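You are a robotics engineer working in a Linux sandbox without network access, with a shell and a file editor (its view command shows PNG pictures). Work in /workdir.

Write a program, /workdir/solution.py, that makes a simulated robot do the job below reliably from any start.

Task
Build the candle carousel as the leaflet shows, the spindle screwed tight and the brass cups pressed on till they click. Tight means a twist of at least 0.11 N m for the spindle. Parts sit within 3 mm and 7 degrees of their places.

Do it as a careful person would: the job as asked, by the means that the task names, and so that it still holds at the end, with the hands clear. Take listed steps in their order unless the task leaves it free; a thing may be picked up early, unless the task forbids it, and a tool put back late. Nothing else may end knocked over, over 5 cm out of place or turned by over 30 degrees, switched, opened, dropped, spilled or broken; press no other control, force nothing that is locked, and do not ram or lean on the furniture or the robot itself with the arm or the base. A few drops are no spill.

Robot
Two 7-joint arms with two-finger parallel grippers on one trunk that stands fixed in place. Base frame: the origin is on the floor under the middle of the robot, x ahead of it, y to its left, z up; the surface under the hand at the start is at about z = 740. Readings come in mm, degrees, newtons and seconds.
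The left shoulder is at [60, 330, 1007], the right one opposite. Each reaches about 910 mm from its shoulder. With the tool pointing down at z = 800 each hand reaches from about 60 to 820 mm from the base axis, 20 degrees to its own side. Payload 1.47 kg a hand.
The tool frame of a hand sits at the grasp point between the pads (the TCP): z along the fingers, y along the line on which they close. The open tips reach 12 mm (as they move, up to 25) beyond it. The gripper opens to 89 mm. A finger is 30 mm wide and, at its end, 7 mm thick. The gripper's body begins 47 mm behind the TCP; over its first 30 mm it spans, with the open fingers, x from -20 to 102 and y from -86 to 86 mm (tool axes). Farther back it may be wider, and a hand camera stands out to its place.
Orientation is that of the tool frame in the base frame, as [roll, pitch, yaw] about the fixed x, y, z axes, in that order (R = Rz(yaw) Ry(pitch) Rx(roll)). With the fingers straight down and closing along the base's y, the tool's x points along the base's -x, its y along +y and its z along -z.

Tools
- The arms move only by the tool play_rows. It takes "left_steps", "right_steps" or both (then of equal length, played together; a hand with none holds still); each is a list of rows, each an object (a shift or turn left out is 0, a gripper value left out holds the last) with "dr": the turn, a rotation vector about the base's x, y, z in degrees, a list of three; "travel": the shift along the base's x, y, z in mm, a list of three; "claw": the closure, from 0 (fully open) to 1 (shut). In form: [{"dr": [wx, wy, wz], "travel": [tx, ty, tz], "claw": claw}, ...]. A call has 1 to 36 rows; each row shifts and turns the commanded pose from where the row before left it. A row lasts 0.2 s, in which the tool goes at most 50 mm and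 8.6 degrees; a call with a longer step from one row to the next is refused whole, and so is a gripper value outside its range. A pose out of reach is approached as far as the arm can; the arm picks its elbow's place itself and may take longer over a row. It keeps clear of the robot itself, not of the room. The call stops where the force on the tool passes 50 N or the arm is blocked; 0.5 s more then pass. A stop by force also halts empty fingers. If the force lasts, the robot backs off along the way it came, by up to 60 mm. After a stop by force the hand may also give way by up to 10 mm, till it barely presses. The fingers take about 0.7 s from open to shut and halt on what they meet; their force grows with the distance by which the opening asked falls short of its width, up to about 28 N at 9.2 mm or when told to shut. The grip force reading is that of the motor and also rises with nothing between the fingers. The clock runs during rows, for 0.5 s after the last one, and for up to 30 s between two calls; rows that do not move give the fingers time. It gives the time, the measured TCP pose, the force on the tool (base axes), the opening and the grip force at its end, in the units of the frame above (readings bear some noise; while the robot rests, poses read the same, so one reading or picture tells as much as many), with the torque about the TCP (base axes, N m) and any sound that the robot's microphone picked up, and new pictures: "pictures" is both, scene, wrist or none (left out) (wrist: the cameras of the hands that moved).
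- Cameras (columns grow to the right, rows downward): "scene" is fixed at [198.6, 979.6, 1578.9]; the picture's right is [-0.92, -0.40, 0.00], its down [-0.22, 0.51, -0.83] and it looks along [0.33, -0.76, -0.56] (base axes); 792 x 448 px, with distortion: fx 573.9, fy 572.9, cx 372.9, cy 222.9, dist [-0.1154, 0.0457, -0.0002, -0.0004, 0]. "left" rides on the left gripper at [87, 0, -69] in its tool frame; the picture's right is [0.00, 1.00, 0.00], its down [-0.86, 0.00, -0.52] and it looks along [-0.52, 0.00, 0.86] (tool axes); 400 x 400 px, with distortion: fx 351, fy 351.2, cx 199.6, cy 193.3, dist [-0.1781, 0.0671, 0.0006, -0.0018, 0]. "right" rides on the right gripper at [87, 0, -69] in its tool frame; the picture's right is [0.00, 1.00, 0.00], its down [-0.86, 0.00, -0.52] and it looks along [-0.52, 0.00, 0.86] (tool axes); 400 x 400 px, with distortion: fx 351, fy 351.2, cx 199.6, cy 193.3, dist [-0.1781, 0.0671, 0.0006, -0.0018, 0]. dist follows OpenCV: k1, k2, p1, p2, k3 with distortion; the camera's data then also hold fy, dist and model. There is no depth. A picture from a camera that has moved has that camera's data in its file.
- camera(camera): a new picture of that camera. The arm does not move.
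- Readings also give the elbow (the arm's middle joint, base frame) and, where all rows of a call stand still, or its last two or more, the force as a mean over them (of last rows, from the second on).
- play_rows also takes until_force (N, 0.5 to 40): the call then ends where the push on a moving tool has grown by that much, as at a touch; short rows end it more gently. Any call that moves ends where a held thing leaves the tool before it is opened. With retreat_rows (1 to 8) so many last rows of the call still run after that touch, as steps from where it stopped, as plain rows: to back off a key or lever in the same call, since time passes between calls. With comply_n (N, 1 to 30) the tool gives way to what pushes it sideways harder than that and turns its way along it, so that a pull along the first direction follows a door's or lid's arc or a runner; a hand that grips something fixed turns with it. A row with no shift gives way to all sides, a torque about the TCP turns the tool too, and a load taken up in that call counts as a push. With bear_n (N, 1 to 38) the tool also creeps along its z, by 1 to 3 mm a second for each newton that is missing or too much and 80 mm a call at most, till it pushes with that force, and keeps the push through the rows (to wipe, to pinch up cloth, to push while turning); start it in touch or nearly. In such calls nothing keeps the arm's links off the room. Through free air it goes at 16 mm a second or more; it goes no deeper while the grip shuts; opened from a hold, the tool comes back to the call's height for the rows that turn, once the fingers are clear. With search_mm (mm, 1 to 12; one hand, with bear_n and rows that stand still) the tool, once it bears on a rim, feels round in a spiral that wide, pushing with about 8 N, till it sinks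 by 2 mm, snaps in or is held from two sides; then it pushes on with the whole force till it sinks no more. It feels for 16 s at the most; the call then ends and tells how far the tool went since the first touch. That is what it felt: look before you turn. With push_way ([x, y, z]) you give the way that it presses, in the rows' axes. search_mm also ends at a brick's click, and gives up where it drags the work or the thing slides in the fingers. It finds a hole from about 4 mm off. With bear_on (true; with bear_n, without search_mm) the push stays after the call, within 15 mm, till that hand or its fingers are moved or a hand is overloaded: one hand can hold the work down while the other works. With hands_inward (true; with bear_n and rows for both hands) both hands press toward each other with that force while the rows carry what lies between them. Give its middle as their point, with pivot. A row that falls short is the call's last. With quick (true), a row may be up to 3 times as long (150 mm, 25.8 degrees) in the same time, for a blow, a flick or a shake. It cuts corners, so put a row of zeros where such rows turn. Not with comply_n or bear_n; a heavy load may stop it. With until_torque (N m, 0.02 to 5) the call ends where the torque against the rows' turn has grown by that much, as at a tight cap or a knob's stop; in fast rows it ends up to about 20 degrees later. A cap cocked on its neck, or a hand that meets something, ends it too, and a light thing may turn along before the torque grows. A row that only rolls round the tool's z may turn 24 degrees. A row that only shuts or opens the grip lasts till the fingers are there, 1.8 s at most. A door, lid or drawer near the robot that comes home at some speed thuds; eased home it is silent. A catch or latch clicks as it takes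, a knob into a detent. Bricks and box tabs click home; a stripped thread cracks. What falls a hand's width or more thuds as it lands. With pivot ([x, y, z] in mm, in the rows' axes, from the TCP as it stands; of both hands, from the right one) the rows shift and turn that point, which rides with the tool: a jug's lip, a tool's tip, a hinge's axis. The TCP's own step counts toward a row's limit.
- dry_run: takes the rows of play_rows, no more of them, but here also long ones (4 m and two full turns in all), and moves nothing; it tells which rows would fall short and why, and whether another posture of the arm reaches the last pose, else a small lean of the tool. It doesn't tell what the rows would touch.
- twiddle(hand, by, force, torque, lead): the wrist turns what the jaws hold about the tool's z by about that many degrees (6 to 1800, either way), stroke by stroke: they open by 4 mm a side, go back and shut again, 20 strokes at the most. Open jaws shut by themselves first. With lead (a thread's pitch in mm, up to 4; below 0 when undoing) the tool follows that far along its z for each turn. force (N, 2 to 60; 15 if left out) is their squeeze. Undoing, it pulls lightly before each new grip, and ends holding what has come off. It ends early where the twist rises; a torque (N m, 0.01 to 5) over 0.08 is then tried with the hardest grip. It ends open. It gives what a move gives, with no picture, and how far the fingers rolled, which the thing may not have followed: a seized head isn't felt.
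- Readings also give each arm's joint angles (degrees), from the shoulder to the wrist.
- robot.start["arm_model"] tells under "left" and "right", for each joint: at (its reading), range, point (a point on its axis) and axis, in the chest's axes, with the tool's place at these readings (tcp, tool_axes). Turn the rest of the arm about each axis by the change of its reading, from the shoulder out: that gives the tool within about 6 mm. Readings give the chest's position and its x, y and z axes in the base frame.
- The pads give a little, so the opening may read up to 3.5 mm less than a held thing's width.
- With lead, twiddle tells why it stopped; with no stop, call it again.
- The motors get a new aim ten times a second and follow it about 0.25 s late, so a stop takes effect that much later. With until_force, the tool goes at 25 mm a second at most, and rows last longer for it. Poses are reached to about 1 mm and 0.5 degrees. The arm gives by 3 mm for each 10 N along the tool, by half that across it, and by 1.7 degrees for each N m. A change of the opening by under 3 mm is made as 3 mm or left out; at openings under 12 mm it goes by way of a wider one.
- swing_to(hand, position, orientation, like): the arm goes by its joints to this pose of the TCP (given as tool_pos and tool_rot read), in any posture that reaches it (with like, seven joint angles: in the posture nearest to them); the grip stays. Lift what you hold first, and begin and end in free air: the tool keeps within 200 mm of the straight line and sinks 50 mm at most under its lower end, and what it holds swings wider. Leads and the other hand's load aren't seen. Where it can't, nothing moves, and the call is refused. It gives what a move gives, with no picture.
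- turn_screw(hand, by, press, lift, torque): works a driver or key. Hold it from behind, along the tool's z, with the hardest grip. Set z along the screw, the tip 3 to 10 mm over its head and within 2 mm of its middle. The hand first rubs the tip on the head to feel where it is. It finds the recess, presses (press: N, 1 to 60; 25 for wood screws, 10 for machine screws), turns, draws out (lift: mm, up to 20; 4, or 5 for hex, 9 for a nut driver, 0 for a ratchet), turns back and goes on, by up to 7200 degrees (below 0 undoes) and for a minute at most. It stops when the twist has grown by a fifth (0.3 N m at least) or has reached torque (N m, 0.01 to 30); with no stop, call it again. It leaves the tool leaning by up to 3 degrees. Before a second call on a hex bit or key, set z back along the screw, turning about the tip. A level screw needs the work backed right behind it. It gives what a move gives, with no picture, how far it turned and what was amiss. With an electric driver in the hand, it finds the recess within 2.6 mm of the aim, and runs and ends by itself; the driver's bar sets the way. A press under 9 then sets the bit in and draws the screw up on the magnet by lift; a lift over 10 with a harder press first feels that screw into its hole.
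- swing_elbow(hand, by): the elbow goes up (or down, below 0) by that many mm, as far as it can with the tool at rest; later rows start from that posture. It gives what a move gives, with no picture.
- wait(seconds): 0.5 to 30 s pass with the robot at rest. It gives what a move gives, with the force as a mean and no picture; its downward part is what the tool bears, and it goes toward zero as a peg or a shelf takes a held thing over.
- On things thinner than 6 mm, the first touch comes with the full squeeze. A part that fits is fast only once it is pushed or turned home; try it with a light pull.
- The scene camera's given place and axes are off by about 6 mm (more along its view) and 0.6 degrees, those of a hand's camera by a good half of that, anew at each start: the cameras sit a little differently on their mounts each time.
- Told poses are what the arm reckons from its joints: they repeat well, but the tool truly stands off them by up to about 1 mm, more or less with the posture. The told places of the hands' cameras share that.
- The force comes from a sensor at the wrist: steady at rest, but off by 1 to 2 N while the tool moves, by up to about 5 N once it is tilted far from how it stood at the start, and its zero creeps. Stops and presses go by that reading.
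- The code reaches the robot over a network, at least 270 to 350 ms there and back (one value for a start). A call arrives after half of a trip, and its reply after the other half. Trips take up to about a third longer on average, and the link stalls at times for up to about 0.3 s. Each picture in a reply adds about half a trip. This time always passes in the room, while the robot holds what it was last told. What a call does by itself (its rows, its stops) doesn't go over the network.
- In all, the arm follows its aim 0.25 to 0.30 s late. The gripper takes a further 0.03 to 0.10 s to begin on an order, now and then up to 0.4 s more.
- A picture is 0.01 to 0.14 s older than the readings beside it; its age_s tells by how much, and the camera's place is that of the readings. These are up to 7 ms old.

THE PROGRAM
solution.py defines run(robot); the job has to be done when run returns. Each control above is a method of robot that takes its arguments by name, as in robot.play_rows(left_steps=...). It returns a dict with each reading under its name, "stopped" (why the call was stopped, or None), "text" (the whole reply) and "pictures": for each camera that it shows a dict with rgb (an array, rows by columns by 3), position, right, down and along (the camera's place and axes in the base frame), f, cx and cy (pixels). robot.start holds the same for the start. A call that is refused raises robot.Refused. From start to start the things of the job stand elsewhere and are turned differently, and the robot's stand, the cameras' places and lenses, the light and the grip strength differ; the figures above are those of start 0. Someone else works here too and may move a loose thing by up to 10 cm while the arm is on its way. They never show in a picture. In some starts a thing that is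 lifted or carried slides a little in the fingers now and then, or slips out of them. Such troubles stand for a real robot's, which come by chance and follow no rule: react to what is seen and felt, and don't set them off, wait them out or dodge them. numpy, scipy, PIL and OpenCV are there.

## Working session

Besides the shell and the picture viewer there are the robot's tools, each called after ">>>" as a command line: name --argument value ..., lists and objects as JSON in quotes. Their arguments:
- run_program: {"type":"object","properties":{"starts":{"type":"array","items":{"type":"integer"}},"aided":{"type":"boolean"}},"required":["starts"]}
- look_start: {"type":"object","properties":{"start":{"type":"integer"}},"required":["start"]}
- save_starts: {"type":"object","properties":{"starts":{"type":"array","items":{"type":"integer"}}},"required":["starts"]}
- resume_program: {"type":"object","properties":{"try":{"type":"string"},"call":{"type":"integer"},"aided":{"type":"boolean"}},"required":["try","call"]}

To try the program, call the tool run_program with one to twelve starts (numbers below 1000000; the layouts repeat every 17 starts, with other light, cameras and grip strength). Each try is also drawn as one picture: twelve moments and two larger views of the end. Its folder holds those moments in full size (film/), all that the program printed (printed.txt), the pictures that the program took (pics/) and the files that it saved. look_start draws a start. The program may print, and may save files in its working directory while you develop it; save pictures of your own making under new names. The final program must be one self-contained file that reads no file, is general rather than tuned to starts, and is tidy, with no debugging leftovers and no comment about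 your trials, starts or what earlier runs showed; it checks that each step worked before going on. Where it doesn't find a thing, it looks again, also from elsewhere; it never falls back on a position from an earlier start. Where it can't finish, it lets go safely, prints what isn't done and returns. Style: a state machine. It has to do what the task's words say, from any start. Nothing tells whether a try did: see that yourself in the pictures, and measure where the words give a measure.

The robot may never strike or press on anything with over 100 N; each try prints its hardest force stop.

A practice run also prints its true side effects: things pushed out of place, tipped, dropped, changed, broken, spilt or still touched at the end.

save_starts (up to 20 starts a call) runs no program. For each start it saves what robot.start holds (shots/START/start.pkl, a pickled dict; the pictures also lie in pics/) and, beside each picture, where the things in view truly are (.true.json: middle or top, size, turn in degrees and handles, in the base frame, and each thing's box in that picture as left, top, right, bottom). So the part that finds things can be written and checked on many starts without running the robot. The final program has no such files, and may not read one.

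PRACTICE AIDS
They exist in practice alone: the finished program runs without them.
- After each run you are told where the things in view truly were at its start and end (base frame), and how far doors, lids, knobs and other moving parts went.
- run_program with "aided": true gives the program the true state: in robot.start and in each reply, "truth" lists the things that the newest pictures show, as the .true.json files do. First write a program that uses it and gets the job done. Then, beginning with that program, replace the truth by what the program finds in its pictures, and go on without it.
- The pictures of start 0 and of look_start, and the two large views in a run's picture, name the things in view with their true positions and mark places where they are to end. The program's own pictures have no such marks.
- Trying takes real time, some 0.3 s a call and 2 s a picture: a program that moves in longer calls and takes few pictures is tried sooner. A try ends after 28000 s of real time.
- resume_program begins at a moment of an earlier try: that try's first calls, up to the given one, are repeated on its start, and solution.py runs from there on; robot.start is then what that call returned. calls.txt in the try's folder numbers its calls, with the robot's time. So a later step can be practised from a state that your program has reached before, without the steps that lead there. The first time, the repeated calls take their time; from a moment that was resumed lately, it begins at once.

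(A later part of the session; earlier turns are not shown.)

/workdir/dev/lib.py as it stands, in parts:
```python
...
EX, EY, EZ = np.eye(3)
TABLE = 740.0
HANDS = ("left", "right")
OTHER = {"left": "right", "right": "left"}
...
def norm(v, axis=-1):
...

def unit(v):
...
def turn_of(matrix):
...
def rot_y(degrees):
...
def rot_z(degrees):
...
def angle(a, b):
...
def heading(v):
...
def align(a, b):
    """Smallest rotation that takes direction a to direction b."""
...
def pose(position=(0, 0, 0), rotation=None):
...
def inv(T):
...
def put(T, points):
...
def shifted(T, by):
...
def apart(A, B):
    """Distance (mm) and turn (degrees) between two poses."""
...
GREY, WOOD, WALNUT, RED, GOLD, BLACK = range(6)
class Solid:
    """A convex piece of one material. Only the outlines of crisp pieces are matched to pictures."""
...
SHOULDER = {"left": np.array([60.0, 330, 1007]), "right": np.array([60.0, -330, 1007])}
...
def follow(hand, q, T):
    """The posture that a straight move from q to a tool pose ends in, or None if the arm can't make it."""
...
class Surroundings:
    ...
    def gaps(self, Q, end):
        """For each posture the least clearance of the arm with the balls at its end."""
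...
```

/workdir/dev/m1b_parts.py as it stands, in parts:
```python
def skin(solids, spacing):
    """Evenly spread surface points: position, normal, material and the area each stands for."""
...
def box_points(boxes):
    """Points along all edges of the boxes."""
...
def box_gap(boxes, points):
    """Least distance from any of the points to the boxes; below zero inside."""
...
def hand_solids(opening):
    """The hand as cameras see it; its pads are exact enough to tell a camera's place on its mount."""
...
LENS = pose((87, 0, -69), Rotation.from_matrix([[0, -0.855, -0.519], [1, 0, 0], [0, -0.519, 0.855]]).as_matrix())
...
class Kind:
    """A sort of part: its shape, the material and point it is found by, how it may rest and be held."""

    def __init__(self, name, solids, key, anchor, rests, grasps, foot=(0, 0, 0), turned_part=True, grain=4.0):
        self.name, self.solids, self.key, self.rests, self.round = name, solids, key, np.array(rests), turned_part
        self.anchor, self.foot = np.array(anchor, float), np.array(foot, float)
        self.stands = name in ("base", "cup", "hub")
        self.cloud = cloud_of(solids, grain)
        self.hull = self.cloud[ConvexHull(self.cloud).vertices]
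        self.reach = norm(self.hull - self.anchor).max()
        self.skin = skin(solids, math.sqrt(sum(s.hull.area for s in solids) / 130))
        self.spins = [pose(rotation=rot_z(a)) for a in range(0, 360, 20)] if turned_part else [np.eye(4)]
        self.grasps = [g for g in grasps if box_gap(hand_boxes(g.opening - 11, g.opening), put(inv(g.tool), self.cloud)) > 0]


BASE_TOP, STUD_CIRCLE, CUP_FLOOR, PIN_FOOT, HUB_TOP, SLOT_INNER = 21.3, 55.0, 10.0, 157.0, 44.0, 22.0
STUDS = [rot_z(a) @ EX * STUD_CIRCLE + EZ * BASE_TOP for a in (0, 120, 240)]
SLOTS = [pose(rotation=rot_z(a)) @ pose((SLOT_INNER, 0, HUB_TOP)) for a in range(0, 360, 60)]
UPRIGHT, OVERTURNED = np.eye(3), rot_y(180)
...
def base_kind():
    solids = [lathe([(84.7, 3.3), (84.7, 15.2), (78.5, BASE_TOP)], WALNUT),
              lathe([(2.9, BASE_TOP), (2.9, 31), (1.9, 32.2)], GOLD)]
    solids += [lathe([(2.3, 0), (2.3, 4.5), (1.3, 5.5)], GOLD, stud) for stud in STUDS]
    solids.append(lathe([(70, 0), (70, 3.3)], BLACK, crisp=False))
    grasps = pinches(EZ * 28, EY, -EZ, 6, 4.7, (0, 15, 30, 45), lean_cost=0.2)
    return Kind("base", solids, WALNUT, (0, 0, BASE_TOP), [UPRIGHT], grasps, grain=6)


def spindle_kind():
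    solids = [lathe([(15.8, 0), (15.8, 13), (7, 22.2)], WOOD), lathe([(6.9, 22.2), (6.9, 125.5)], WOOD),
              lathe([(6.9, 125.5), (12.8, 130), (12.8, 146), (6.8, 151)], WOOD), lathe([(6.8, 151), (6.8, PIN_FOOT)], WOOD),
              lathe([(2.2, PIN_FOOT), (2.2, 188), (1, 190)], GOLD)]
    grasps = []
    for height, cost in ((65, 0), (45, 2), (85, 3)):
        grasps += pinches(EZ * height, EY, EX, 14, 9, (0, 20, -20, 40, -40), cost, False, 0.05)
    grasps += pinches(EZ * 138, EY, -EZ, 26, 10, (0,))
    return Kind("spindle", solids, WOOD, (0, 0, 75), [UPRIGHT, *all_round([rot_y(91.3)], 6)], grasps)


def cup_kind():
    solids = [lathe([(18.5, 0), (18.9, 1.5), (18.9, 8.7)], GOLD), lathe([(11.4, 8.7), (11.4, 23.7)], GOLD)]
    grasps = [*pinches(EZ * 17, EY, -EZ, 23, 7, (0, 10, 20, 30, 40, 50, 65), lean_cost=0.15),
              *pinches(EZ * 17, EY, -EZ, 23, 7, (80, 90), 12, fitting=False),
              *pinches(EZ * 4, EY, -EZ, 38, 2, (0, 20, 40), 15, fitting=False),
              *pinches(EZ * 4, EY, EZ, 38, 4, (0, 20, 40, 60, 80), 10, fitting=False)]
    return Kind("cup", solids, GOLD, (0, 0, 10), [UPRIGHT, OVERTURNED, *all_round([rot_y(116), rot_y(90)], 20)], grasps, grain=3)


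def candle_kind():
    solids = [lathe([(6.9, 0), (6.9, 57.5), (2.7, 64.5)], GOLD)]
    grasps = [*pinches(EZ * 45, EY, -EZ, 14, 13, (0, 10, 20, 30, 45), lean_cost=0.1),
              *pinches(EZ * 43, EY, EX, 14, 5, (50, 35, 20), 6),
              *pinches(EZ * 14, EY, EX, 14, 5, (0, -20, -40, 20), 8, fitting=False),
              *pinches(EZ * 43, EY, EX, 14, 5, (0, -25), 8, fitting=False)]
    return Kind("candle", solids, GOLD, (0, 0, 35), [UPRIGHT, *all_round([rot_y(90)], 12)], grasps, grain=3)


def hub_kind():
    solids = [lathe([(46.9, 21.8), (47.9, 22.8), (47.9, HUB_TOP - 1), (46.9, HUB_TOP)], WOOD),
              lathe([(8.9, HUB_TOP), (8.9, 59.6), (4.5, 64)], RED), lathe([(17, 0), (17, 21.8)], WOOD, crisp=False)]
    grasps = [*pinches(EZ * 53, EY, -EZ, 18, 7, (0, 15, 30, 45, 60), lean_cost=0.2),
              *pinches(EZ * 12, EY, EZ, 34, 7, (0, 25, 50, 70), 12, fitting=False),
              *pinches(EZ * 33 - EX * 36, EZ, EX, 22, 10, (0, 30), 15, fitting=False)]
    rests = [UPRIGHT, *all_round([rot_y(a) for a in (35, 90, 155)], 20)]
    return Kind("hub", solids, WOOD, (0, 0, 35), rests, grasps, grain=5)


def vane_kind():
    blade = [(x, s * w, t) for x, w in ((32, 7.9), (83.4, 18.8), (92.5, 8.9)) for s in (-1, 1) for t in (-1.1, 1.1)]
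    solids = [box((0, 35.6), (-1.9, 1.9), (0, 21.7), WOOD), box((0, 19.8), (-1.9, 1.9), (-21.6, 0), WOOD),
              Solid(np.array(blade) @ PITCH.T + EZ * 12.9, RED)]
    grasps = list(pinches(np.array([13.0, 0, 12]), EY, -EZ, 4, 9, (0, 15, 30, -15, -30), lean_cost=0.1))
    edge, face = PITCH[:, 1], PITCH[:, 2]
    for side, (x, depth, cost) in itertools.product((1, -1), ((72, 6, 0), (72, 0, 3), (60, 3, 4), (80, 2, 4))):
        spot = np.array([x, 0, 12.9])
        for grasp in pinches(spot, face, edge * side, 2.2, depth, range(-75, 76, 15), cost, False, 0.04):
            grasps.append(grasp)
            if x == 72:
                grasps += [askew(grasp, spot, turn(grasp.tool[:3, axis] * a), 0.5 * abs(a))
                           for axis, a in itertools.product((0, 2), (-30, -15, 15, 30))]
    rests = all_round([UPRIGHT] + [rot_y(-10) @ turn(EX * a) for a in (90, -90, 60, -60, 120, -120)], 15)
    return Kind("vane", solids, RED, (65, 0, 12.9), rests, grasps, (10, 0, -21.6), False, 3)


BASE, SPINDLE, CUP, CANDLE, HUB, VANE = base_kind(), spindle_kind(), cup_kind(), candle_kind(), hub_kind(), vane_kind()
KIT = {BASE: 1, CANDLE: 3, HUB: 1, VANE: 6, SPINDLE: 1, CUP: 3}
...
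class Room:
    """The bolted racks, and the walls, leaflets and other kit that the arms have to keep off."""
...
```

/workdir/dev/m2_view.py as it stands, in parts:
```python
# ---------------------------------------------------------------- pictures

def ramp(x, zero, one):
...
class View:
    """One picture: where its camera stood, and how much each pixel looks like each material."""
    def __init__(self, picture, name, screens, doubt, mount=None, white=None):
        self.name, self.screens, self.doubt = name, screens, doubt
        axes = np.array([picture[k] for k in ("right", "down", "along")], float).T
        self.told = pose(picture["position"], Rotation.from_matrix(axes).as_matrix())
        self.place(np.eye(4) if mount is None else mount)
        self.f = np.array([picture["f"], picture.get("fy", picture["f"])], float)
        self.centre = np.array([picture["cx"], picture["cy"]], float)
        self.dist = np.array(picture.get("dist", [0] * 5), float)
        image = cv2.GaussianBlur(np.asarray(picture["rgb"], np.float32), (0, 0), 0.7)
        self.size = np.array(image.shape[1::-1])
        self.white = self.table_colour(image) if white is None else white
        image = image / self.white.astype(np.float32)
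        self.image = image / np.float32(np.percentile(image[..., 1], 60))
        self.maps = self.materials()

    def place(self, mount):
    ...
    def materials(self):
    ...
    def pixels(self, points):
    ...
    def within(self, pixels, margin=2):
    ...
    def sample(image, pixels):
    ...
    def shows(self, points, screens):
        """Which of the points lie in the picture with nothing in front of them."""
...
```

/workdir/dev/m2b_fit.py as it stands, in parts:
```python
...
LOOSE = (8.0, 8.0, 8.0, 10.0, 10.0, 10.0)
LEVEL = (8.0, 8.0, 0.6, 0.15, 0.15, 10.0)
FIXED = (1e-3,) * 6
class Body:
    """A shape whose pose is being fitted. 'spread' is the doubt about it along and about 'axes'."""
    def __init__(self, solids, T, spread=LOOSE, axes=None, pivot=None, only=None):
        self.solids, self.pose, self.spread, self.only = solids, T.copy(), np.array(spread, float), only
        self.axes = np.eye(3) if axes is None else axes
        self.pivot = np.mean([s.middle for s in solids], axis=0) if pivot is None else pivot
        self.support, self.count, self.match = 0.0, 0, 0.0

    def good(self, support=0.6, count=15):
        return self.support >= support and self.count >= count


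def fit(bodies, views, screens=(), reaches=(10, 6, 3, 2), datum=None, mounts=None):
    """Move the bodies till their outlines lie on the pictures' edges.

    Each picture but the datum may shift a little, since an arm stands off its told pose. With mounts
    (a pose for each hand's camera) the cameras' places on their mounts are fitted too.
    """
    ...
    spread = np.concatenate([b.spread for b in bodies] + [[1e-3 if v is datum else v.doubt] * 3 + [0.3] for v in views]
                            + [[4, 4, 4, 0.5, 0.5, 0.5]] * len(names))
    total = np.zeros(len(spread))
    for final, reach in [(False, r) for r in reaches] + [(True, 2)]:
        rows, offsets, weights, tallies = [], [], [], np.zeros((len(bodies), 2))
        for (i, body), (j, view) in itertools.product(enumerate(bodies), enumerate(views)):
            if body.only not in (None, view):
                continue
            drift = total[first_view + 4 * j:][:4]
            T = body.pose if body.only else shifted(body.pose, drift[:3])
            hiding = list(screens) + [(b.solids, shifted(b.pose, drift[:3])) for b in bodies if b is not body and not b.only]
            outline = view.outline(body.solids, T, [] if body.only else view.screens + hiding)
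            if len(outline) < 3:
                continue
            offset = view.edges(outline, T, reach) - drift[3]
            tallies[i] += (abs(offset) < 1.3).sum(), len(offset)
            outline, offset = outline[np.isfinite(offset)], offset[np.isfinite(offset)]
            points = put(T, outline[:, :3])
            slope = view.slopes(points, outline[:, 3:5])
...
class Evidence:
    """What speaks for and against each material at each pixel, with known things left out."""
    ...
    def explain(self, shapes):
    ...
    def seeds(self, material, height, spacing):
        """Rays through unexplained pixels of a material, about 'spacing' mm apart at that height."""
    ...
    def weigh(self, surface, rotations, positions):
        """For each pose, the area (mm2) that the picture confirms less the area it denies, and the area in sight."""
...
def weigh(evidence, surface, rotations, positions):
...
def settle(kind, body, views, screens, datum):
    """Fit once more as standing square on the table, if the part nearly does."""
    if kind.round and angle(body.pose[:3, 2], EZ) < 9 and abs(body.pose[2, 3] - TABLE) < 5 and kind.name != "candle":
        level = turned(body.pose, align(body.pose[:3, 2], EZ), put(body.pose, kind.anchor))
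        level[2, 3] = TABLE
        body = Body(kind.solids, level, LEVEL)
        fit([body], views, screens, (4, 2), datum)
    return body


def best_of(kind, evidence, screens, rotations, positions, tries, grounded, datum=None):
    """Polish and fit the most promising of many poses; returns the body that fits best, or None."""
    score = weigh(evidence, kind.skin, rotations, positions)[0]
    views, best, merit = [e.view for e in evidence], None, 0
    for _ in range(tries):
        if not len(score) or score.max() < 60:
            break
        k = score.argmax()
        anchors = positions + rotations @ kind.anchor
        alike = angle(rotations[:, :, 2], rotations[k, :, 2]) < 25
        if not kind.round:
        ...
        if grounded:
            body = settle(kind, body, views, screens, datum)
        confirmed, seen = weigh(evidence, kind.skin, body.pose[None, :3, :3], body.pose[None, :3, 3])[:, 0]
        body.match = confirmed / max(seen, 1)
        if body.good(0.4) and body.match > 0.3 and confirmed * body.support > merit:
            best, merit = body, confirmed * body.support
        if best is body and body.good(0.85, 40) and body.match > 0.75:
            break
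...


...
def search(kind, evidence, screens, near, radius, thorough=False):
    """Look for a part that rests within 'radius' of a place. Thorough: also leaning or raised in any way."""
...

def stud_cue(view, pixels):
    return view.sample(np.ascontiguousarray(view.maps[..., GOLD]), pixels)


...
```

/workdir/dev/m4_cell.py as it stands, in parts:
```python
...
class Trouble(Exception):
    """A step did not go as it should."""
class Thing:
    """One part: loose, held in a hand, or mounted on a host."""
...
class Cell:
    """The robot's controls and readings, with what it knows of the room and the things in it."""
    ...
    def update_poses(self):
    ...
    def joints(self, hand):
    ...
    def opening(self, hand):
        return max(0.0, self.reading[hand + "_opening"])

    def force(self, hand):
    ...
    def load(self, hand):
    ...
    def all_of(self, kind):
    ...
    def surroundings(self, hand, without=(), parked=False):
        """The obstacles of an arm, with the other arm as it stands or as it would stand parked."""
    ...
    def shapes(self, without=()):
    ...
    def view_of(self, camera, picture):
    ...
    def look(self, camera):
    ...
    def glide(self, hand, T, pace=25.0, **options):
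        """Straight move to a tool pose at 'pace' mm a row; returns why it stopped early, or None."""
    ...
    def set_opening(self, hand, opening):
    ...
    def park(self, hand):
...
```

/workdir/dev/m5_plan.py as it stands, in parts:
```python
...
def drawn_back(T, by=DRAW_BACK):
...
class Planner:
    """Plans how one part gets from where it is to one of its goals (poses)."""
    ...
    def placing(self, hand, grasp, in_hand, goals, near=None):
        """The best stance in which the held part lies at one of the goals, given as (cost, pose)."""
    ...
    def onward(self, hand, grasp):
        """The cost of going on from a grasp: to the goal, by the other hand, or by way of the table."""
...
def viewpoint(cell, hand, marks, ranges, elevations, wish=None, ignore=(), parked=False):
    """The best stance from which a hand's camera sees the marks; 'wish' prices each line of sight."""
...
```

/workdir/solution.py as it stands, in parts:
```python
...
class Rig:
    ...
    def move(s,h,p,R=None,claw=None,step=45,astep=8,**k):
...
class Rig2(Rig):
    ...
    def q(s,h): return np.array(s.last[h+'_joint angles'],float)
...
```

```bash
cd /workdir/dev; python3 - <<'E'
s=open('m2b_fit.py').read()
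s=s.replace('''            drift = total[first_view + 4 * j:][:4]
''','''            drift = total[first_view + 4 * j:][:4]
            view.drift = drift[:3].copy()
''')
a=s.index('def stud_cue(')
s=s[:a]+'''def colour_cue(material):
    return lambda view, pixels: view.sample(np.ascontiguousarray(view.maps[..., material]), pixels)


def slot_cue(view, pixels):
    light = view.sample(np.ascontiguousarray(view.image[..., 0]), pixels)
    return ramp(light / np.percentile(light, 70), 0.75, 0.5)


def spun_to_marks(views, screens, T, marks, span, cue):
    """The pose, turned about its z axis by up to 'span' degrees, at which its marks show best; or None."""
    turns = np.arange(-span - 6, span + 6.1, 0.5)
    spots = put(T, np.einsum("nij,kj->nki", rot_z(turns), marks))
    total, count = np.zeros((2, len(turns)))
    for view in views:
        shown = view.shows(spots + view.drift, screens)
        if shown.any():
            cues = np.zeros(shown.shape)
            cues[shown] = cue(view, view.pixels(spots[shown] + view.drift))
            total, count = total + cues.sum(1), count + shown.sum(1)
    mean = total / (count + 3)
    top = (mean - 0.0008 * abs(turns) - (abs(turns) > span)).argmax()
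    if mean[top] < np.percentile(mean, 20) + 0.2:
        return None
    peak = np.maximum(mean - 0.6 * mean[top], 0) * (abs(turns - turns[top]) < 25)
    return T @ pose(rotation=rot_z(turns @ peak / peak.sum()))
'''
s=s.replace('''        confirmed, seen = weigh(evidence, kind.skin, body.pose[None, :3, :3], body.pose[None, :3, 3])[:, 0]
        body.match = confirmed / max(seen, 1)
        if body.good(0.4) and body.match > 0.3 and confirmed * body.support > merit:
            best, merit = body, confirmed * body.support
''','''        confirmed = body.rate(kind, evidence)
        if body.good(0.45) and body.match > 0.35 and confirmed * body.support > merit:
            best, merit = body, confirmed * body.support
''')
s=s.replace('''        return self.support >= support and self.count >= count
''','''        return self.support >= support and self.count >= count

    def rate(self, kind, evidence):
        """Note how well the colours bear the pose out; returns the area that they confirm."""
        confirmed, self.in_sight = weigh(evidence, kind.skin, self.pose[None, :3, :3], self.pose[None, :3, 3])[:, 0]
        self.match = confirmed / max(self.in_sight, 1)
        return confirmed
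''').replace("self.support, self.count, self.match = 0.0, 0, 0.0","self.support, self.count, self.match, self.in_sight = 0.0, 0, 0.0, 0.0")
s=s.replace('''    if kind.round and angle(body.pose[:3, 2], EZ) < 9 and abs(body.pose[2, 3] - TABLE) < 5 and kind.name != "candle":''','''    if kind.stands and angle(body.pose[:3, 2], EZ) < 9 and abs(body.pose[2, 3] - TABLE) < 7:''')
open('m2b_fit.py','w').write(s)
s=open('m2_view.py').read()
s=s.replace("self.name, self.screens, self.doubt = name, screens, doubt","self.name, self.screens, self.doubt, self.drift = name, screens, doubt, np.zeros(3)")
open('m2_view.py','w').write(s)
s=open('m1b_parts.py').read()
s=s.replace('''BASE_TOP, STUD_CIRCLE, CUP_FLOOR, PIN_FOOT, HUB_TOP, SLOT_INNER = 21.3, 55.0, 10.0, 157.0, 44.0, 22.0''','''BASE_TOP, STUD_CIRCLE, CUP_FLOOR, PIN_FOOT, HUB_SEAT, HUB_TOP, SLOT_INNER = 21.3, 55.0, 10.0, 157.0, 157.0, 44.0, 22.0''')
s=s.replace('''        self.anchor, self.foot = np.array(anchor, float), np.array(foot, float)
''','''        self.anchor, self.foot, self.depth = np.array(anchor, float), np.array(foot, float), depth
''').replace("def __init__(self, name, solids, key, anchor, rests, grasps, foot=(0, 0, 0), turned_part=True, grain=4.0):","def __init__(self, name, solids, key, anchor, rests, grasps, depth, foot=(0, 0, 0), turned_part=True, grain=4.0):")
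s=s.replace("[UPRIGHT], grasps, grain=6)","[UPRIGHT], grasps, 0, grain=6)").replace("[rot_y(91.3)], 6)], grasps)","[rot_y(91.3)], 6)], grasps, 11.5)").replace("20)], grasps, grain=3)","20)], grasps, 5.5, grain=3)").replace("12)], grasps, grain=3)","12)], grasps, 23.7 - CUP_FLOOR, grain=3)").replace("rests, grasps, grain=5)","rests, grasps, 190 - HUB_SEAT, grain=5)").replace("rests, grasps, (10, 0, -21.6), False, 3)","rests, grasps, 21.6, (10, 0, -21.6), False, 3)")
s=s.replace('''"""A sort of part: its shape, the material and point it is found by, how it may rest and be held."""''','''"""A sort of part: its shape, the material and point it is found by, how it may rest and be held,
    and how deep its foot goes onto or into its host."""''')
open('m1b_parts.py','w').write(s)
E
cat > m5b_eyes.py <<'E'
# ---------------------------------------------------------------- finding and measuring things

STEEP, SHALLOW = (62, 48, 76, 36), (22, 32, 12, 44)
IN_GRIP, SEATED = (5.0, 0.5, 5.0, 1.5, 8.0, 3.0), (3.0, 3.0, 1.5, 1.5, 1.5, 3.0)


def like(kind, T, model):
    """A round part's pose, spun about its axis so that it comes nearest to another pose."""
    return pose(T[:3, 3], align(model[:3, 2], T[:3, 2]) @ model[:3, :3]) if kind.round else T


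def marks_of(thing):
    return thing.cloud[::len(thing.kind.cloud) // 12]


def away_from(views, degrees=55):
    """Prices lines of sight by how near they are to those of earlier pictures."""
    return lambda sight: sum(0.02 * max(0, degrees - angle(sight, view.pose[:3, 2])) ** 2 for view in views)


class Eyes:
    """Takes pictures from chosen places and keeps the cell's things up to date."""

    def __init__(self, cell):
        self.cell = cell

    def look_at(self, hand, marks, ranges, elevations, wish=None, ignore=()):
        """A list with a picture of the marks, or an empty one. With no hand named, the handier one looks alone."""
        stances = [viewpoint(self.cell, h, marks, ranges, elevations, wish, ignore, not hand) for h in ([hand] if hand else HANDS)]
        stance = min(filter(None, stances), key=lambda s: s.cost, default=None)
        if not stance:
            return []
        if not hand:
            self.cell.park(OTHER[stance.hand])
        self.cell.go(stance.hand, stance.q, False)
        return [self.cell.look(stance.hand)]

    def look_twice(self, marks, ranges, ignore):
        views = self.look_at(None, marks, ranges, STEEP, None, ignore)
        return views + self.look_at(views[0].name if views else None, marks, ranges, STEEP, away_from(views), ignore)

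    def find_room(self, views):
        """Find the two racks, by which the rest of the room is known."""
        solids = Room.RACKS + [Solid(CANDLE.solids[0].corners + hole, GOLD) for hole in Room.HOLES]
        surface, evidence = np.r_[skin(solids[:2], 14), skin(solids[2:], 8) * ([1] * 7 + [3])], [Evidence(v, []) for v in views]
        grid = np.mgrid[400:860:8, -150:520:8, TABLE:TABLE + 1, -6:7:4].reshape(4, -1).T
        k = weigh(evidence, surface, rot_z(grid[:, 3]), grid[:, :3])[0].argmax()
        body = Body(solids, pose(grid[k, :3], rot_z(grid[k, 3])), LEVEL)
        fit([body], views)
        dbg("room", body.pose[:3, 3], heading(body.pose[:, 0]), body.support, body.count)
        if body.good(0.35, 40):
            self.cell.room = Room(body.pose)
        return body.good(0.35, 40)

    def survey(self, shift):
        """Pictures of the whole table from above; 'shift' varies the viewpoints from round to round."""
        cell, views = self.cell, []
        wall, kit = cell.room.pose[1, 3] + Room.RIGHT_WALL, cell.room.pose[1, 3] + 200
        rows = np.linspace(kit - 110, wall + 130, 4)
        for hand, ys in zip(HANDS, (rows[:2], rows[2:])):
            cell.park(OTHER[hand])
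            cell.set_opening(hand, 89)
            for x, y in zip((420, 740, 740, 420), ys[[0, 0, 1, 1]]):
                wanted = rot_z(shift) @ unit([0.4, 0, -0.9])
                views += self.look_at(hand, [x, y, TABLE], (420, 380), (66, 56, 46), lambda sight: 0.3 * angle(sight, wanted))
        for hand in HANDS:
            whites = [view.white for view in views if view.name == hand]
            if whites:
                cell.whites.setdefault(hand, np.median(whites, axis=0))
        return views

    def calibrate(self, base):
        """Find how each camera sits on its hand, from pictures of the base and of the hand's own pads."""
        cell, views, pads = self.cell, [], []
        for hand in HANDS:
            cell.park(OTHER[hand])
            cell.set_opening(hand, 45)
            own = []
            for distance, elevations in ((215, STEEP), (215, STEEP), (300, STEEP), (230, (36, 48)), (215, STEEP)):
                for view in self.look_at(hand, base.spot, (distance, distance + 40), elevations, away_from(own, 65), [base]):
                    own.append(view)
                    pads.append(Body(hand_solids(cell.opening(hand)), cell.tool(hand), FIXED, only=view))
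            views += own
        self.track_base(base, views)
        body = Body(BASE.solids, base.pose, LEVEL)
        for view in views:
            view.doubt = 0.6
        for _ in range(2):
            fit([body] + pads, views, cell.shapes([base]), (14, 10, 6, 3, 2), mounts=cell.mounts)
        dbg("calibrated", body.support, body.count, [p.support for p in pads], [(m[:3, 3], turn_of(m[:3, :3])) for m in cell.mounts.values()])
        if not body.good(0.6, 200):
            cell.mounts = {hand: np.eye(4) for hand in HANDS}
            raise Trouble("the pictures of the base don't agree")
        base.pose, cell.doubt = body.pose, 1.0

    def refit(self, thing, views, evidence, datum=None):
        """Fit a loose thing where it is believed to be."""
        screens = self.cell.shapes([thing])
        body = Body(thing.kind.solids, thing.pose, LEVEL if thing.kind is BASE else LOOSE)
        fit([body], views, screens, datum=datum)
        body = settle(thing.kind, body, views, screens, datum)
        body.rate(thing.kind, evidence)
        return body

    def track_base(self, base, views, datum=None):
        """Follow the base, with all that is on it, to where the pictures show it."""
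        cell = self.cell
        carousel = [thing for thing in cell.things if thing.host or thing is base]
        evidence = [Evidence(view, cell.shapes([base])) for view in views]
        body = self.refit(base, views, evidence, datum)
        if not body.good(0.55, 30) or body.match < 0.3:
            screens = cell.shapes(carousel)
            body = search(BASE, [Evidence(view, screens) for view in views], screens, base.spot, 140)
        if not body:
            return False
        base.pose = like(BASE, body.pose, base.pose)
        cell.update_poses()
        return self.spin_base(base, views, 175)

    def spin_base(self, base, views, span):
        brass = [thing for thing in self.cell.things if thing.host and thing.kind.key == GOLD]
        ring = np.array([(0, 0, 3), (1, 0, 3), (-1, 0, 3), (0, 1, 3), (0, -1, 3)])
        marks = [stud + ring for stud in STUDS] + [put(inv(base.pose) @ t.pose, ring * [9, 9, 0] + t.kind.anchor) for t in brass]
        T = spun_to_marks(views, self.cell.shapes(brass + [base]), base.pose, np.concatenate(marks), span, colour_cue(GOLD))
        if T is not None:
            base.pose = T
            self.cell.update_poses()
        return T is not None

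    def spin_hub(self, hub, views, span):
        """Read the hub's turn from its blades, and then from its empty slots."""
        cell = self.cell
        vanes = [thing for thing in cell.things if thing.host is hub]
        if vanes and span > 20:
            marks = np.concatenate([put(vane.offset, [(x, 0, 12.9) for x in (50, 62, 74, 86)]) for vane in vanes])
            T = spun_to_marks(views, cell.shapes(vanes + [hub]), hub.pose, marks, span, colour_cue(RED))
            if T is None:
                return False
            self.reseat(hub, T)
        empty = [slot for slot in SLOTS if all(apart(slot, vane.offset)[1] > 30 for vane in vanes)]
        if not empty:
            return True
        marks = np.concatenate([put(slot, [(x, 0, -1.2) for x in (2, 6, 10, 14, 18)]) for slot in empty])
        screens = cell.shapes([hub]) + [(HUB.solids[1:2], hub.pose)]
        T = spun_to_marks(views, screens, hub.pose, marks, 8 if vanes else 31, slot_cue)
        if T is not None:
            self.reseat(hub, T)
        return T is not None

    def reseat(self, thing, T):
        """Take a measured pose as that of the base or of a part mounted on it."""
        if thing.host:
            thing.offset = inv(thing.host.pose) @ T
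        thing.pose = T
        self.cell.update_poses()

    def take_stock(self, views, near, radius):
        """Check the loose things round a place and look for others there. Returns those that were seen well."""
        cell, seen = self.cell, []
        for base in cell.all_of(BASE):
            if any(view.within(view.pixels(base.spot), 30) for view in views):
                self.track_base(base, views)
                seen.append(base)
        loose = [thing for thing in cell.things if thing.loose and thing.kind is not BASE]
        evidence = [Evidence(view, cell.shapes(loose)) for view in views]
        for thing in loose:
            showing = [e for e in evidence if e.view.within(e.view.pixels(thing.spot), 10)]
            if not showing or norm(thing.spot[:2] - near[:2]) > radius:
                continue
            body = self.refit(thing, [e.view for e in showing], showing)
            dbg("  refit", thing.kind.name, thing.spot, body.support, body.count, body.match, body.in_sight)
            if body.good() and body.match > 0.4:
                thing.pose = body.pose
                seen.append(thing)
            elif body.in_sight > 150:
                cell.things.remove(thing)
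        for item in evidence:
            item.explain([(thing.kind.solids, thing.pose) for thing in cell.things if thing.loose])
        for kind in KIT:
            seen += self.discover(kind, evidence, near, radius, seen)
        return seen

    def discover(self, kind, evidence, near, radius, seen):
        """New things of a kind where the pictures show colours that nothing known explains."""
        cell, found, tried = self.cell, [], []
        for _ in range(KIT[kind] + 5):
            spare = [thing for thing in cell.all_of(kind) if thing.loose and thing not in seen + found and kind is not BASE]
            if len(cell.all_of(kind)) - len(spare) >= KIT[kind]:
                break
            spots = np.concatenate([item.seeds(kind.key, TABLE + 15, 4) for item in evidence])
            spots = spots[(norm(spots[:, :2] - near[:2]) < radius) & (cell.room.gap(spots) > 0) & (spots[:, 0] > 190)]
            for core in tried:
                spots = spots[norm(spots - core) > max(25, 0.5 * kind.reach)]
            crowd = cKDTree(spots).query_ball_point(spots, 20, return_length=True) if len(spots) else np.zeros(1)
            if crowd.max() < 8:
                break
            core = spots[crowd.argmax()]
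            showing = [e for e in evidence if e.view.within(e.view.pixels(core), 6)]
            body = search(kind, showing, cell.shapes(), core, 25 + 0.7 * kind.reach)
            if not body or not body.good(0.8):
                wider = search(kind, showing, cell.shapes(), core, 25 + 0.7 * kind.reach, True) if kind is not BASE else None
                body = max(filter(None, (body, wider)), key=lambda b: b.support + b.match, default=None)
            dbg("  search", kind.name, core, crowd.max(), body and (put(body.pose, kind.anchor), body.support, body.count, body.match))
            if not body or body.support + body.match < 1.1:
                tried.append(core)
                continue
            if len(cell.all_of(kind)) >= KIT[kind]:
                cell.things.remove(min(spare, key=lambda thing: norm(thing.spot - core)))
            found.append(Thing(kind, body.pose))
            cell.things.append(found[-1])
            for item in evidence:
                item.explain([(kind.solids, body.pose)])
        return found

    def held_body(self, thing, views, datum):
        """Fit a held part, allowing for a slide or turn between the pads."""
        cell, kind, tool = self.cell, thing.kind, self.cell.tool(thing.hand)
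        screens = cell.shapes([thing])
        evidence = [Evidence(view, screens) for view in views]

        def fitted(T):
            body = Body(kind.solids, T, IN_GRIP, tool[:3, :3], put(inv(T) @ tool, EZ * 15))
            fit([body], views, screens, datum=datum)
            body.rate(kind, evidence)
            return body

        body = fitted(thing.pose)
        if not body.good(0.7) or body.match < 0.5:
            slides = np.mgrid[-24:25:4, -24:25:4, -90:91:6, -10:11:10].reshape(4, -1).T
            rotations = rot_z(slides[:, 3]) @ rot_y(slides[:, 2])
            positions = rotations @ (thing.in_hand[:3, 3] - EZ * 15) + EZ * 15 + slides[:, :2] @ [EX, EZ]
            poses = tool[:3, :3] @ rotations @ thing.in_hand[:3, :3], put(tool, positions)
            other = best_of(kind, evidence, screens, *poses, 4, False, datum)
            body = max([body] + ([fitted(other.pose)] if other else []), key=lambda b: b.support + b.match)
        dbg("  held", kind.name, body.support, body.count, body.match, (inv(tool) @ body.pose)[:3, 3] - thing.in_hand[:3, 3], apart(body.pose, thing.pose))
        if not body.good(0.45) or body.match < 0.3:
            raise Trouble(f"the {kind.name} doesn't show in the {thing.hand} hand")
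        return body

    def measure_held(self, thing, views, datum, host=None):
        """Measure a held part in the grip, and in the same pictures the host that it is to go on."""
        cell = self.cell
        body = self.held_body(thing, views, datum)
        if host:
            spread = LEVEL if host.kind is BASE else SEATED
            target = Body(host.kind.solids, host.pose, spread)
            fit([body, target], views, cell.shapes([thing, host]), (12, 8, 4, 2), datum)
            dbg("  host", host.kind.name, target.support, target.count, target.pose[:3, 3] - host.pose[:3, 3], apart(target.pose, host.pose))
            if not target.good(0.5, 20):
                return False
            base = cell.all_of(BASE)[0]
            T = target.pose if host.kind is BASE else like(host.kind, target.pose, host.pose)
            self.reseat(base, shifted(base.pose, T[:3, 3] - host.pose[:3, 3]))
            self.reseat(host, T)
        thing.in_hand = inv(cell.tool(thing.hand)) @ like(thing.kind, body.pose, thing.pose)
        cell.update_poses()
        return not host or host.kind is not HUB or self.spin_hub(host, views, 175)
E
cat > m6_job.py <<'E'
# ---------------------------------------------------------------- the job, as a state machine

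HOVER = 12.0


class Job:
    """Each state is a method that does its part, checks it, and returns the next state."""

    def __init__(self, robot):
        self.cell = Cell(robot)
        self.eyes = Eyes(self.cell)
        self.thing = self.seat = self.stance = None
        self.views, self.failed = [], []
        self.surveys = self.effort = self.troubles = 0
        self.base_placed = self.tight = False

    def run(self, state):
        while state:
            dbg_state(self, state)
            try:
                state = state()
            except Trouble as trouble:
                print(f"{state.__name__}: {trouble}")
                state = None

    @property
    def base(self):
        return self.cell.all_of(BASE)[0]

    def mounted(self, kind):
        return [thing for thing in self.cell.all_of(kind) if thing.host]

    def open_seats(self):
        """The kind of part and the seats (host, offset) of the leaflet's first unfinished step."""
        hubs = self.mounted(HUB)
        steps = [(SPINDLE, [(self.base, pose(EZ * BASE_TOP))]),
                 (CUP, [(self.base, pose(stud)) for stud in STUDS]),
                 (CANDLE, [(cup, pose(EZ * CUP_FLOOR)) for cup in self.mounted(CUP)]),
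                 (HUB, [(spindle, pose(EZ * HUB_SEAT)) for spindle in self.mounted(SPINDLE)]),
                 (VANE, [(hub, slot) for hub in hubs for slot in SLOTS[0::2]]),
                 (VANE, [(hub, slot) for hub in hubs for slot in SLOTS[1::2]])]
        for kind, seats in steps:
            seats = [(host, offset) for host, offset in seats
                     if not any(t.host is host and norm(t.offset[:3, 3] - offset[:3, 3]) < 12 for t in self.mounted(kind))]
            if seats:
                return kind, seats
        return None, []

    def base_spots(self):
        """Places for the base as (cost, pose): in reach of both hands, with room round it, above all to the vanes."""
        base, cell = self.base, self.cell
        grid = np.r_[np.mgrid[370:600:15, -150:240:15, TABLE:TABLE + 1].reshape(3, -1).T, [base.pose[:3, 3]]]
        costs = sum(0.004 * np.maximum(0, norm(grid[:, :2] - shoulder[:2]) - 560) ** 2 for shoulder in SHOULDER.values())
        costs += 6 * (norm(grid - base.pose[:3, 3]) > 1) + 0.002 * np.maximum(0, 400 - grid[:, 0]) ** 2
        for cloud, wanted in [(t.cloud, 230 if t.kind is VANE else 140) for t in cell.things if t is not base] + [(cell.room.cloud, 120)]:
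            gap = cKDTree(cloud[:, :2]).query(grid[:, :2])[0]
            costs += 0.002 * np.maximum(0, wanted - gap) ** 2 + 1000 * (gap < 97)
        return [(costs[k], pose(grid[k], base.pose[:3, :3])) for k in np.argsort(costs)[:6]]

    def planner(self):
        if self.thing.kind is BASE:
            return Planner(self.cell, self.thing, self.spots)
        return Planner(self.cell, self.thing, [(0, host.pose @ offset) for host, offset in self.open_seats()[1]])

    # ---- getting to know the workplace

    def orient(self):
        cell = self.cell
        views = [cell.view_of(name, picture) for name, picture in cell.reading["pictures"].items()]
        for y in (200, 320, 60):
            views += self.eyes.look_at("left", [640, y, TABLE], (430,), (56, 48), lambda sight: 0.5 * abs(heading(sight)))
            if self.eyes.find_room(views):
                return self.survey
        raise Trouble("the racks are not to be seen")

    def survey(self):
        cell = self.cell
        self.views = self.eyes.survey((0, 40, -40)[self.surveys % 3])
        self.surveys += 1
        if not cell.things:
            cell.things = [Thing(CANDLE, cell.room.pose @ pose(hole)) for hole in Room.HOLES]
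        self.eyes.take_stock(self.views, np.array([600, 0]), 900)
        if not cell.all_of(BASE):
            raise Trouble("the base is not to be seen")
        cell.floor = TABLE + 55
        return self.calibrate if cell.doubt > 1 else self.choose

    def calibrate(self):
        cell = self.cell
        self.eyes.calibrate(self.base)
        for view in self.views:
            view.place(cell.mounts[view.name])
            view.doubt = 1.5
        racks = Body(Room.RACKS, cell.room.pose, LEVEL)
        fit([racks], self.views, cell.shapes()[:-1])
        dbg("room", racks.pose[:3, 3], heading(racks.pose[:, 0]), racks.support, racks.count)
        if racks.good(0.5, 60):
            cell.room = Room(racks.pose)
        self.eyes.take_stock(self.views, np.array([600, 0]), 900)
        return self.choose

    # ---- fetching a part

    def choose(self):
        if not self.base_placed:
            self.spots, self.thing = self.base_spots(), self.base
            dbg("base spots", [(c, T[:2, 3]) for c, T in self.spots[:3]])
            if norm(self.spots[0][1][:3, 3] - self.base.pose[:3, 3]) > 1:
                return self.locate
            self.base_placed = True
        if self.mounted(SPINDLE) and not self.tight:
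            return self.tighten
        kind, seats = self.open_seats()
        if not kind:
            return self.inspect
        loose = [thing for thing in self.cell.all_of(kind) if thing.loose]
        if not loose:
            return self.survey
        self.thing = min(loose, key=lambda thing: norm(thing.spot - self.base.spot) + 300 * thing.failures)
        return self.locate

    def locate(self):
        kind, spot = self.thing.kind, self.thing.spot
        self.views = self.eyes.look_twice(marks_of(self.thing), (230, 280) if kind.reach < 80 else (290, 250), [self.thing])
        seen = [thing for thing in self.eyes.take_stock(self.views, spot, 150) if thing.kind is kind]
        if not seen:
            return self.survey
        self.thing = min(seen, key=lambda thing: norm(thing.spot - spot))
        return self.pick if norm(self.thing.spot - spot) < 40 else self.locate

    def pick(self):
        cell, thing = self.cell, self.thing
        stance = self.planner().pick(self.failed)
        if not stance:
            raise Trouble(f"no grasp for the {thing.kind.name}")
        hand, grasp = stance.hand, stance.grasp
        dbg("pick", hand, thing.kind.grasps.index(grasp), stance.cost, stance.q, stance.tool[:3, 2])
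        cell.park(OTHER[hand])
        cell.set_opening(hand, grasp.opening)
        cell.go(hand, stance.back)
        view = cell.look(hand)
        evidence = [Evidence(view, cell.shapes([thing]))]
        body = self.eyes.refit(thing, self.views + [view], evidence, view)
        dbg("  before", body.support, body.count, body.match, apart(body.pose, thing.pose))
        if not body.good() or body.match < 0.4 or norm(put(body.pose, thing.kind.anchor) - thing.spot) > 5:
            return self.locate
        part = like(thing.kind, body.pose, stance.part)
        self.close_on(hand, grasp, part @ grasp.tool)
        thing.rest, thing.hand, thing.grasp = part[:3, :3], hand, grasp
        thing.in_hand = grasp.in_hand if not np.allclose(grasp.in_hand @ grasp.tool, np.eye(4)) else inv(cell.tool(hand)) @ part
        cell.move(hand, shifted(cell.tool(hand), EZ * 25), 5)
        return self.bring

    def close_on(self, hand, grasp, tool):
        """Go in along the fingers and shut them."""
        cell = self.cell
        cell.move(hand, drawn_back(tool, 35), within=0.6)
        stop = cell.glide(hand, tool, 5, until_force=8)
        dbg("  in", stop, (inv(tool) @ cell.tool(hand))[:3, 3], cell.force(hand))
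        if apart(tool, cell.tool(hand))[0] > 3:
            raise Trouble(f"the {hand} hand met something on its way in")
        cell.set_opening(hand, 0)
        dbg("  shut", cell.reading[hand + "_opening"], grasp.width, cell.reading[hand + "_grip_force"], cell.force(hand))
        if not grasp.width - 4.5 < cell.opening(hand) < grasp.width + 2.5:
            raise Trouble(f"the {hand} hand shut to {cell.opening(hand):.0f} mm on a width of {grasp.width} mm")

    def hand_over(self):
        cell, thing, giver = self.cell, self.thing, self.thing.hand
        meeting = self.planner().meeting()
        if not meeting:
            return self.put_down
        taker, grasp = OTHER[giver], meeting.onward.grasp
        dbg("meeting", meeting.cost, meeting.tool[:3, 3], meeting.tool[:3, 2], meeting.onward.tool[:3, 2], meeting.q, meeting.onward.q)
        cell.go(giver, meeting.q)
        cell.set_opening(taker, grasp.opening)
        planned = meeting.onward.tool @ grasp.in_hand
        wish = lambda sight: 0.01 * (angle(sight, meeting.onward.tool[:3, 2]) - 70) ** 2
        views = [cell.look(giver)] + self.eyes.look_at(taker, marks_of(thing), (240, 290), STEEP + (20, 5), wish, [thing])
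        self.eyes.measure_held(thing, views, views[0])
        tool = like(thing.kind, thing.pose, planned) @ grasp.tool
        back = follow(taker, meeting.onward.back, drawn_back(tool))
        if back is None or not self.hands_fit(giver, grasp, tool):
            return self.hand_over
        cell.go(taker, back, False)
        views.append(cell.look(taker))
        body = self.eyes.held_body(thing, views, views[-1])
        part = like(thing.kind, body.pose, planned)
        if not self.hands_fit(giver, grasp, part @ grasp.tool):
            return self.hand_over
        self.close_on(taker, grasp, part @ grasp.tool)
        cell.set_opening(giver, thing.grasp.opening)
        thing.hand, thing.grasp, thing.in_hand = taker, grasp, inv(cell.tool(taker)) @ part
        cell.move(giver, drawn_back(cell.tool(giver)), 12)
        return self.bring

    def hands_fit(self, giver, grasp, tool):
        return box_gap(grasp.boxes, put(inv(tool) @ self.cell.tool(giver), box_points(self.thing.grasp.boxes))) > 4

    # ---- mounting it

    def bring(self):
        cell, thing, hand = self.cell, self.thing, self.thing.hand
        planner = self.planner()
        self.stance = thing.grasp.fitting and planner.placing(hand, thing.grasp, thing.in_hand, planner.goals, cell.joints(hand))
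        if not self.stance:
            return self.hand_over
        dbg("bring", self.stance.cost, self.stance.q, self.stance.tool[:3, 2])
        above = follow(hand, self.stance.q, shifted(self.stance.tool, EZ * (thing.kind.depth + HOVER)))
        cell.go(hand, above)
        if thing.kind is BASE:
            self.lower_and_let_go(self.stance.tool)
            self.base_placed = True
            return self.find_carousel
        self.seat = min(self.open_seats()[1], key=lambda seat: norm((seat[0].pose @ seat[1] - self.stance.part)[:3, 3]))
        return self.aim

    def lower_and_let_go(self, tool):
        cell, thing, hand = self.cell, self.thing, self.thing.hand
        stop = cell.glide(hand, shifted(tool, EZ * -3), 2, until_force=4)
        dbg("  lowered", stop, cell.tool(hand)[2, 3] - tool[2, 3], cell.force(hand))
        self.let_go()

    def let_go(self):
        cell, thing, hand = self.cell, self.thing, self.thing.hand
        cell.set_opening(hand, thing.grasp.opening)
        thing.hand = None
        cell.move(hand, drawn_back(cell.tool(hand)), 12)

    def find_carousel(self):
        carousel = [thing for thing in self.cell.things if thing.host or thing is self.base]
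        views = self.eyes.look_twice(marks_of(self.base), (270, 320), carousel)
        if not self.eyes.track_base(self.base, views):
            return self.survey
        return self.choose

    def goal_tool(self):
        host, offset = self.seat
        return like(self.thing.kind, host.pose @ offset, self.thing.pose) @ inv(self.thing.in_hand)

    def aim(self):
        cell, thing, hand, (host, offset) = self.cell, self.thing, self.thing.hand, self.seat
        foot = put(thing.pose, thing.kind.foot)
        marks = foot + np.array([(0, 0, z) for z in (14, 6, -4, -HOVER, -HOVER - 4)])
        own = cell.tool(hand)[:3, :3] @ LENS[:3, 2]
        wish = lambda sight: 25 * (unit(sight[:2]) @ unit(own[:2])) ** 2
        side = self.eyes.look_at(OTHER[hand], marks, (230, 280), SHALLOW, wish, [thing, host])
        for _ in range(4):
            views = [cell.look(hand)] + (side or [cell.look(OTHER[hand])])
            side = []
            if not self.eyes.measure_held(thing, views, views[0], host):
                raise Trouble("host lost")
            hover = shifted(self.goal_tool(), EZ * (thing.kind.depth + 5))
            off, twist = apart(hover @ thing.in_hand, thing.pose)
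            dbg("  aim", (hover @ thing.in_hand - thing.pose)[:3, 3], twist)
            cell.move(hand, hover, 4, 0.3)
            if off < 1.5 and twist < 1.5:
                return self.mount
        raise Trouble("aim")

    def mount(self):
        return None

    def put_down(self):
        raise Trouble("put_down")

    def tighten(self):
        return None

    def inspect(self):
        return None


def run(robot):
    job = Job(robot)
    job.run(job.orient)
E
cat > x_dev.py <<'E'
# ---- dev hooks
import pickle as _pk, time as _tm, os as _os, io as _io, sys as _sys
_LOG = []; _N = [0]; _T0 = _tm.time(); _OUT = []; OFFLINE = False
def _fmt(x):
    if isinstance(x, np.ndarray): return '[' + ' '.join(_fmt(v) for v in x) + ']'
    if isinstance(x, (float, np.floating)): return '%.2f' % x if abs(x) < 10 else '%.1f' % x
    if isinstance(x, (list, tuple)): return '(' + ' '.join(_fmt(v) for v in x) + ')'
    return str(x)
def dbg(*a):
    line = ' '.join(_fmt(x) for x in a)
    if OFFLINE: _sys.stdout.write(line + '\n')
    else:
        with open('dbg.txt', 'a') as f: f.write(line + '\n')
_KINDS = {k.name: k for k in KIT}
_GR = {id(g): (k.name, i) for k in KIT for i, g in enumerate(k.grasps)}
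_LS = {id(s): (h, i) for h in HANDS for i, s in enumerate(LINK_SOLIDS[h])}
_CL = {c.__name__: c for c in (Job, Cell, Eyes, Thing, Room, View, Stance, Solid, Grasp)}
class _P(_pk.Pickler):
    def persistent_id(s, o):
        if isinstance(o, Kind): return ('k', o.name)
        if id(o) in _GR: return ('g',) + _GR[id(o)]
        if id(o) in _LS: return ('l',) + _LS[id(o)]
        if o is s.robot: return ('r',)
        if isinstance(o, type) and o.__name__ in _CL: return ('c', o.__name__)
class _U(_pk.Unpickler):
    def persistent_load(s, p):
        if p[0] == 'k': return _KINDS[p[1]]
        if p[0] == 'g': return _KINDS[p[1]].grasps[p[2]]
        if p[0] == 'l': return LINK_SOLIDS[p[1]][p[2]]
        if p[0] == 'c': return _CL[p[1]]
        return s.robot
def _solid_state(s): return (s.corners, s.material, s.crisp)
Solid.__getstate__ = _solid_state
Solid.__setstate__ = lambda s, st: Solid.__init__(s, *st)
def _view_state(v):
    d = dict(v.__dict__); d.pop('maps'); d['image'] = d['image'].astype(np.float16); return d
def _view_set(v, d):
    v.__dict__.update(d); v.image = v.image.astype(np.float32); v.maps = v.materials()
View.__getstate__ = _view_state; View.__setstate__ = _view_set
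def dbg_state(job, state):
    dbg('== %s call %d t %.0f real %.0f cpu %.0f' % (state.__name__, _N[0], job.cell.reading['t'], _tm.time() - _T0, _tm.process_time()), job.thing and job.thing.kind.name)
    if OFFLINE: return
    with open('state_%04d_%s.pkl' % (_N[0], state.__name__), 'wb') as f:
        p = _P(f); p.robot = job.cell.robot; p.dump(job)
def load_state(path, robot):
    u = _U(open(path, 'rb')); u.robot = robot; job = u.load()
    n, name = _os.path.basename(path)[6:-4].split('_', 1); _N[0] = int(n)
    return job, getattr(job, name)
_call = Cell.call
def _logged(self, control, **a):
    try: reply = _call(self, control, **a)
    except Trouble as e:
        dbg('   refused', str(e)[:300]); raise
    _N[0] += 1
    if not OFFLINE:
        with open('log.pkl', 'ab') as f: _pk.dump((_N[0], control, a, reply), f)
    extra = [l for l in reply['text'].split('\n') if 'sound' in l.lower() or 'heard' in l.lower()]
    if reply.get('stopped') or extra: dbg('   call', _N[0], control, reply.get('stopped'), extra)
    if control == 'swing_to':
        dq = abs(self.joints(a['hand']) - a['like']).max()
        if dq > 6: dbg('   swing dq', dq, self.joints(a['hand']), np.array(a['like']))
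    return reply
Cell.call = _logged
_go = Cell.go
def _logged_go(self, hand, q, make_way=True):
    _go(self, hand, q, make_way)
    dq = abs(self.joints(hand) - q).max(); gap = self.surroundings(hand).gaps(self.joints(hand), NO_END)[0]
    if dq > 10 or gap < 12: dbg('   go dq', dq, 'gap', gap, self.joints(hand), q)
Cell.go = _logged_go
RESUME = None
def run(robot):
    if RESUME: job, state = load_state(RESUME, robot); job.cell.reading.update(robot.start)
    else: job = Job(robot); state = job.orient
    job.run(state)
    dbg('end real %.0f' % (_tm.time() - _T0))
    for t in job.cell.things: dbg(t.kind.name, t.spot, t.pose[:3, 2], 'mounted' if t.host else t.hand or '')
E
cat > build.sh <<'E'
#!/bin/bash
# build.sh [final | resume-state-file] [extra.py]
cd /workdir/dev
python3 - "$@" <<'P'
import sys,re
parts=['m0_head','m1a_solid','m1b_parts','m2_view','m2b_fit','m3_arm','m4_cell','m5_plan','m5b_eyes','m6_job']
src='\n\n\n'.join(open(p+'.py').read().strip('\n') for p in parts)+'\n'
dev=src+'\n\n'+open('x_dev.py').read()
open('lib.py','w').write(dev+'\nOFFLINE = True\n')
a=sys.argv[1:]
if a and a[0]=='final': out=re.sub(r'(?m)^ *dbg(_state)?\(.*\n','',src)
else:
    out=dev
    if a and a[0]!='-': out+='\nRESUME = %r\n'%a[0]
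    if len(a)>1: out+=open(a[1]).read()
compile(out,'solution','exec')
open('../solution.py','w').write(out)
print(len(out.split('\n')),'lines')
P
E
chmod +x build.sh; ./build.sh; cat > t4.py <<'E'
from lib import *
import pickle,time,types,json
for s in range(17):
    d=pickle.load(open(f'../shots/{s}/start.pkl','rb'))
    job=Job(types.SimpleNamespace(start=d)); c=job.cell; t=time.time()
    views=[c.view_of(n,p) for n,p in d['pictures'].items()]
    job.eyes.find_room(views)
    v=viewpoint(c,'left',[640,200,TABLE],(430,),(56,48),lambda s:0.5*abs(heading(s)))
    print(s,round(time.time()-t,1),v.q.round(),v.tool[:3,3].round())
E
python3 t4.py
```

```text
2001 lines
room [613.4 241.3 740.1] 0.29 0.95 299
0 4.8 [ 32.  18.  -5.  83.  -1.  79. -92.] [ 565.   70. 1032.]
room [613.8 246.4 739.8] 0.30 0.90 295
1 4.6 [ 32.  18.  -5.  83.  -1.  79. -92.] [ 565.   70. 1032.]
room [659.5 146.4 740.3] 0.38 0.86 273
2 4.9 [   9.  -23.   -7.  138.   31.   51. -142.] [ 474.  233. 1021.]
room [608.6 240.4 740.3] 0.35 0.94 193
3 5.0 [-50. -33.  73. 120.   0.  65. 150.] [ 474.  167. 1021.]
room [613.7 244.6 740.3] 0.49 0.90 270
4 5.1 [ 32.  18.  -5.  83.  -1.  79. -92.] [ 565.   70. 1032.]
room [611.5 248.7 740.0] 0.25 0.84 281
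5 5.0 [  25.    7.    2.   99.   -3.   74. -112.] [ 525.  103. 1032.]
room [614.3 146.1 740.3] 0.66 0.84 261
6 5.1 [ 32.  18.  -5.  83.  -1.  79. -92.] [ 565.   70. 1032.]
room [663.5 191.6 739.9] -0.28 0.86 176
7 5.2 [-50. -33.  73. 120.   0.  65. 150.] [ 474.  167. 1021.]
room [615.2 141.2 739.9] -0.04 0.90 299
8 5.0 [ 32.  18.  -5.  83.  -1.  79. -92.] [ 565.   70. 1032.]
room [610.7 200.2 740.3] 0.13 0.94 306
9 5.2 [  25.    7.    2.   99.   -3.   74. -112.] [ 525.  103. 1032.]
room [667.3 144.2 740.0] 0.52 0.89 260
10 5.2 [   9.  -23.   -7.  138.   31.   51. -142.] [ 474.  233. 1021.]
room [610.1 192.0 739.9] 0.05 0.80 281
11 5.6 [ -21.   -3.   43.  109.    1.   71. -138.] [ 499.  149. 1032.]
room [662.1 192.8 739.9] 0.24 0.86 284
12 5.4 [   9.  -23.   -7.  138.   31.   51. -142.] [ 474.  233. 1021.]
room [613.4 194.0 740.0] 0.26 0.95 302
13 5.7 [ 32.  18.  -5.  83.  -1.  79. -92.] [ 565.   70. 1032.]
room [609.3 142.8 739.9] -0.19 0.87 236
14 6.1 [  70.   -3.  -45.  109.   -5.   71. -134.] [ 499.  149. 1032.]
room [605.1 246.1 740.0] 0.18 0.90 282
15 6.4 [  83.  -17.  -59.  115.  -16.   72. -150.] [ 490.  200. 1032.]
room [658.6 246.0 740.0] 0.58 0.76 254
16 6.2 [  30.  -26.  -24.  139.   20.   47. -134.] [ 474.  233. 1021.]
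```

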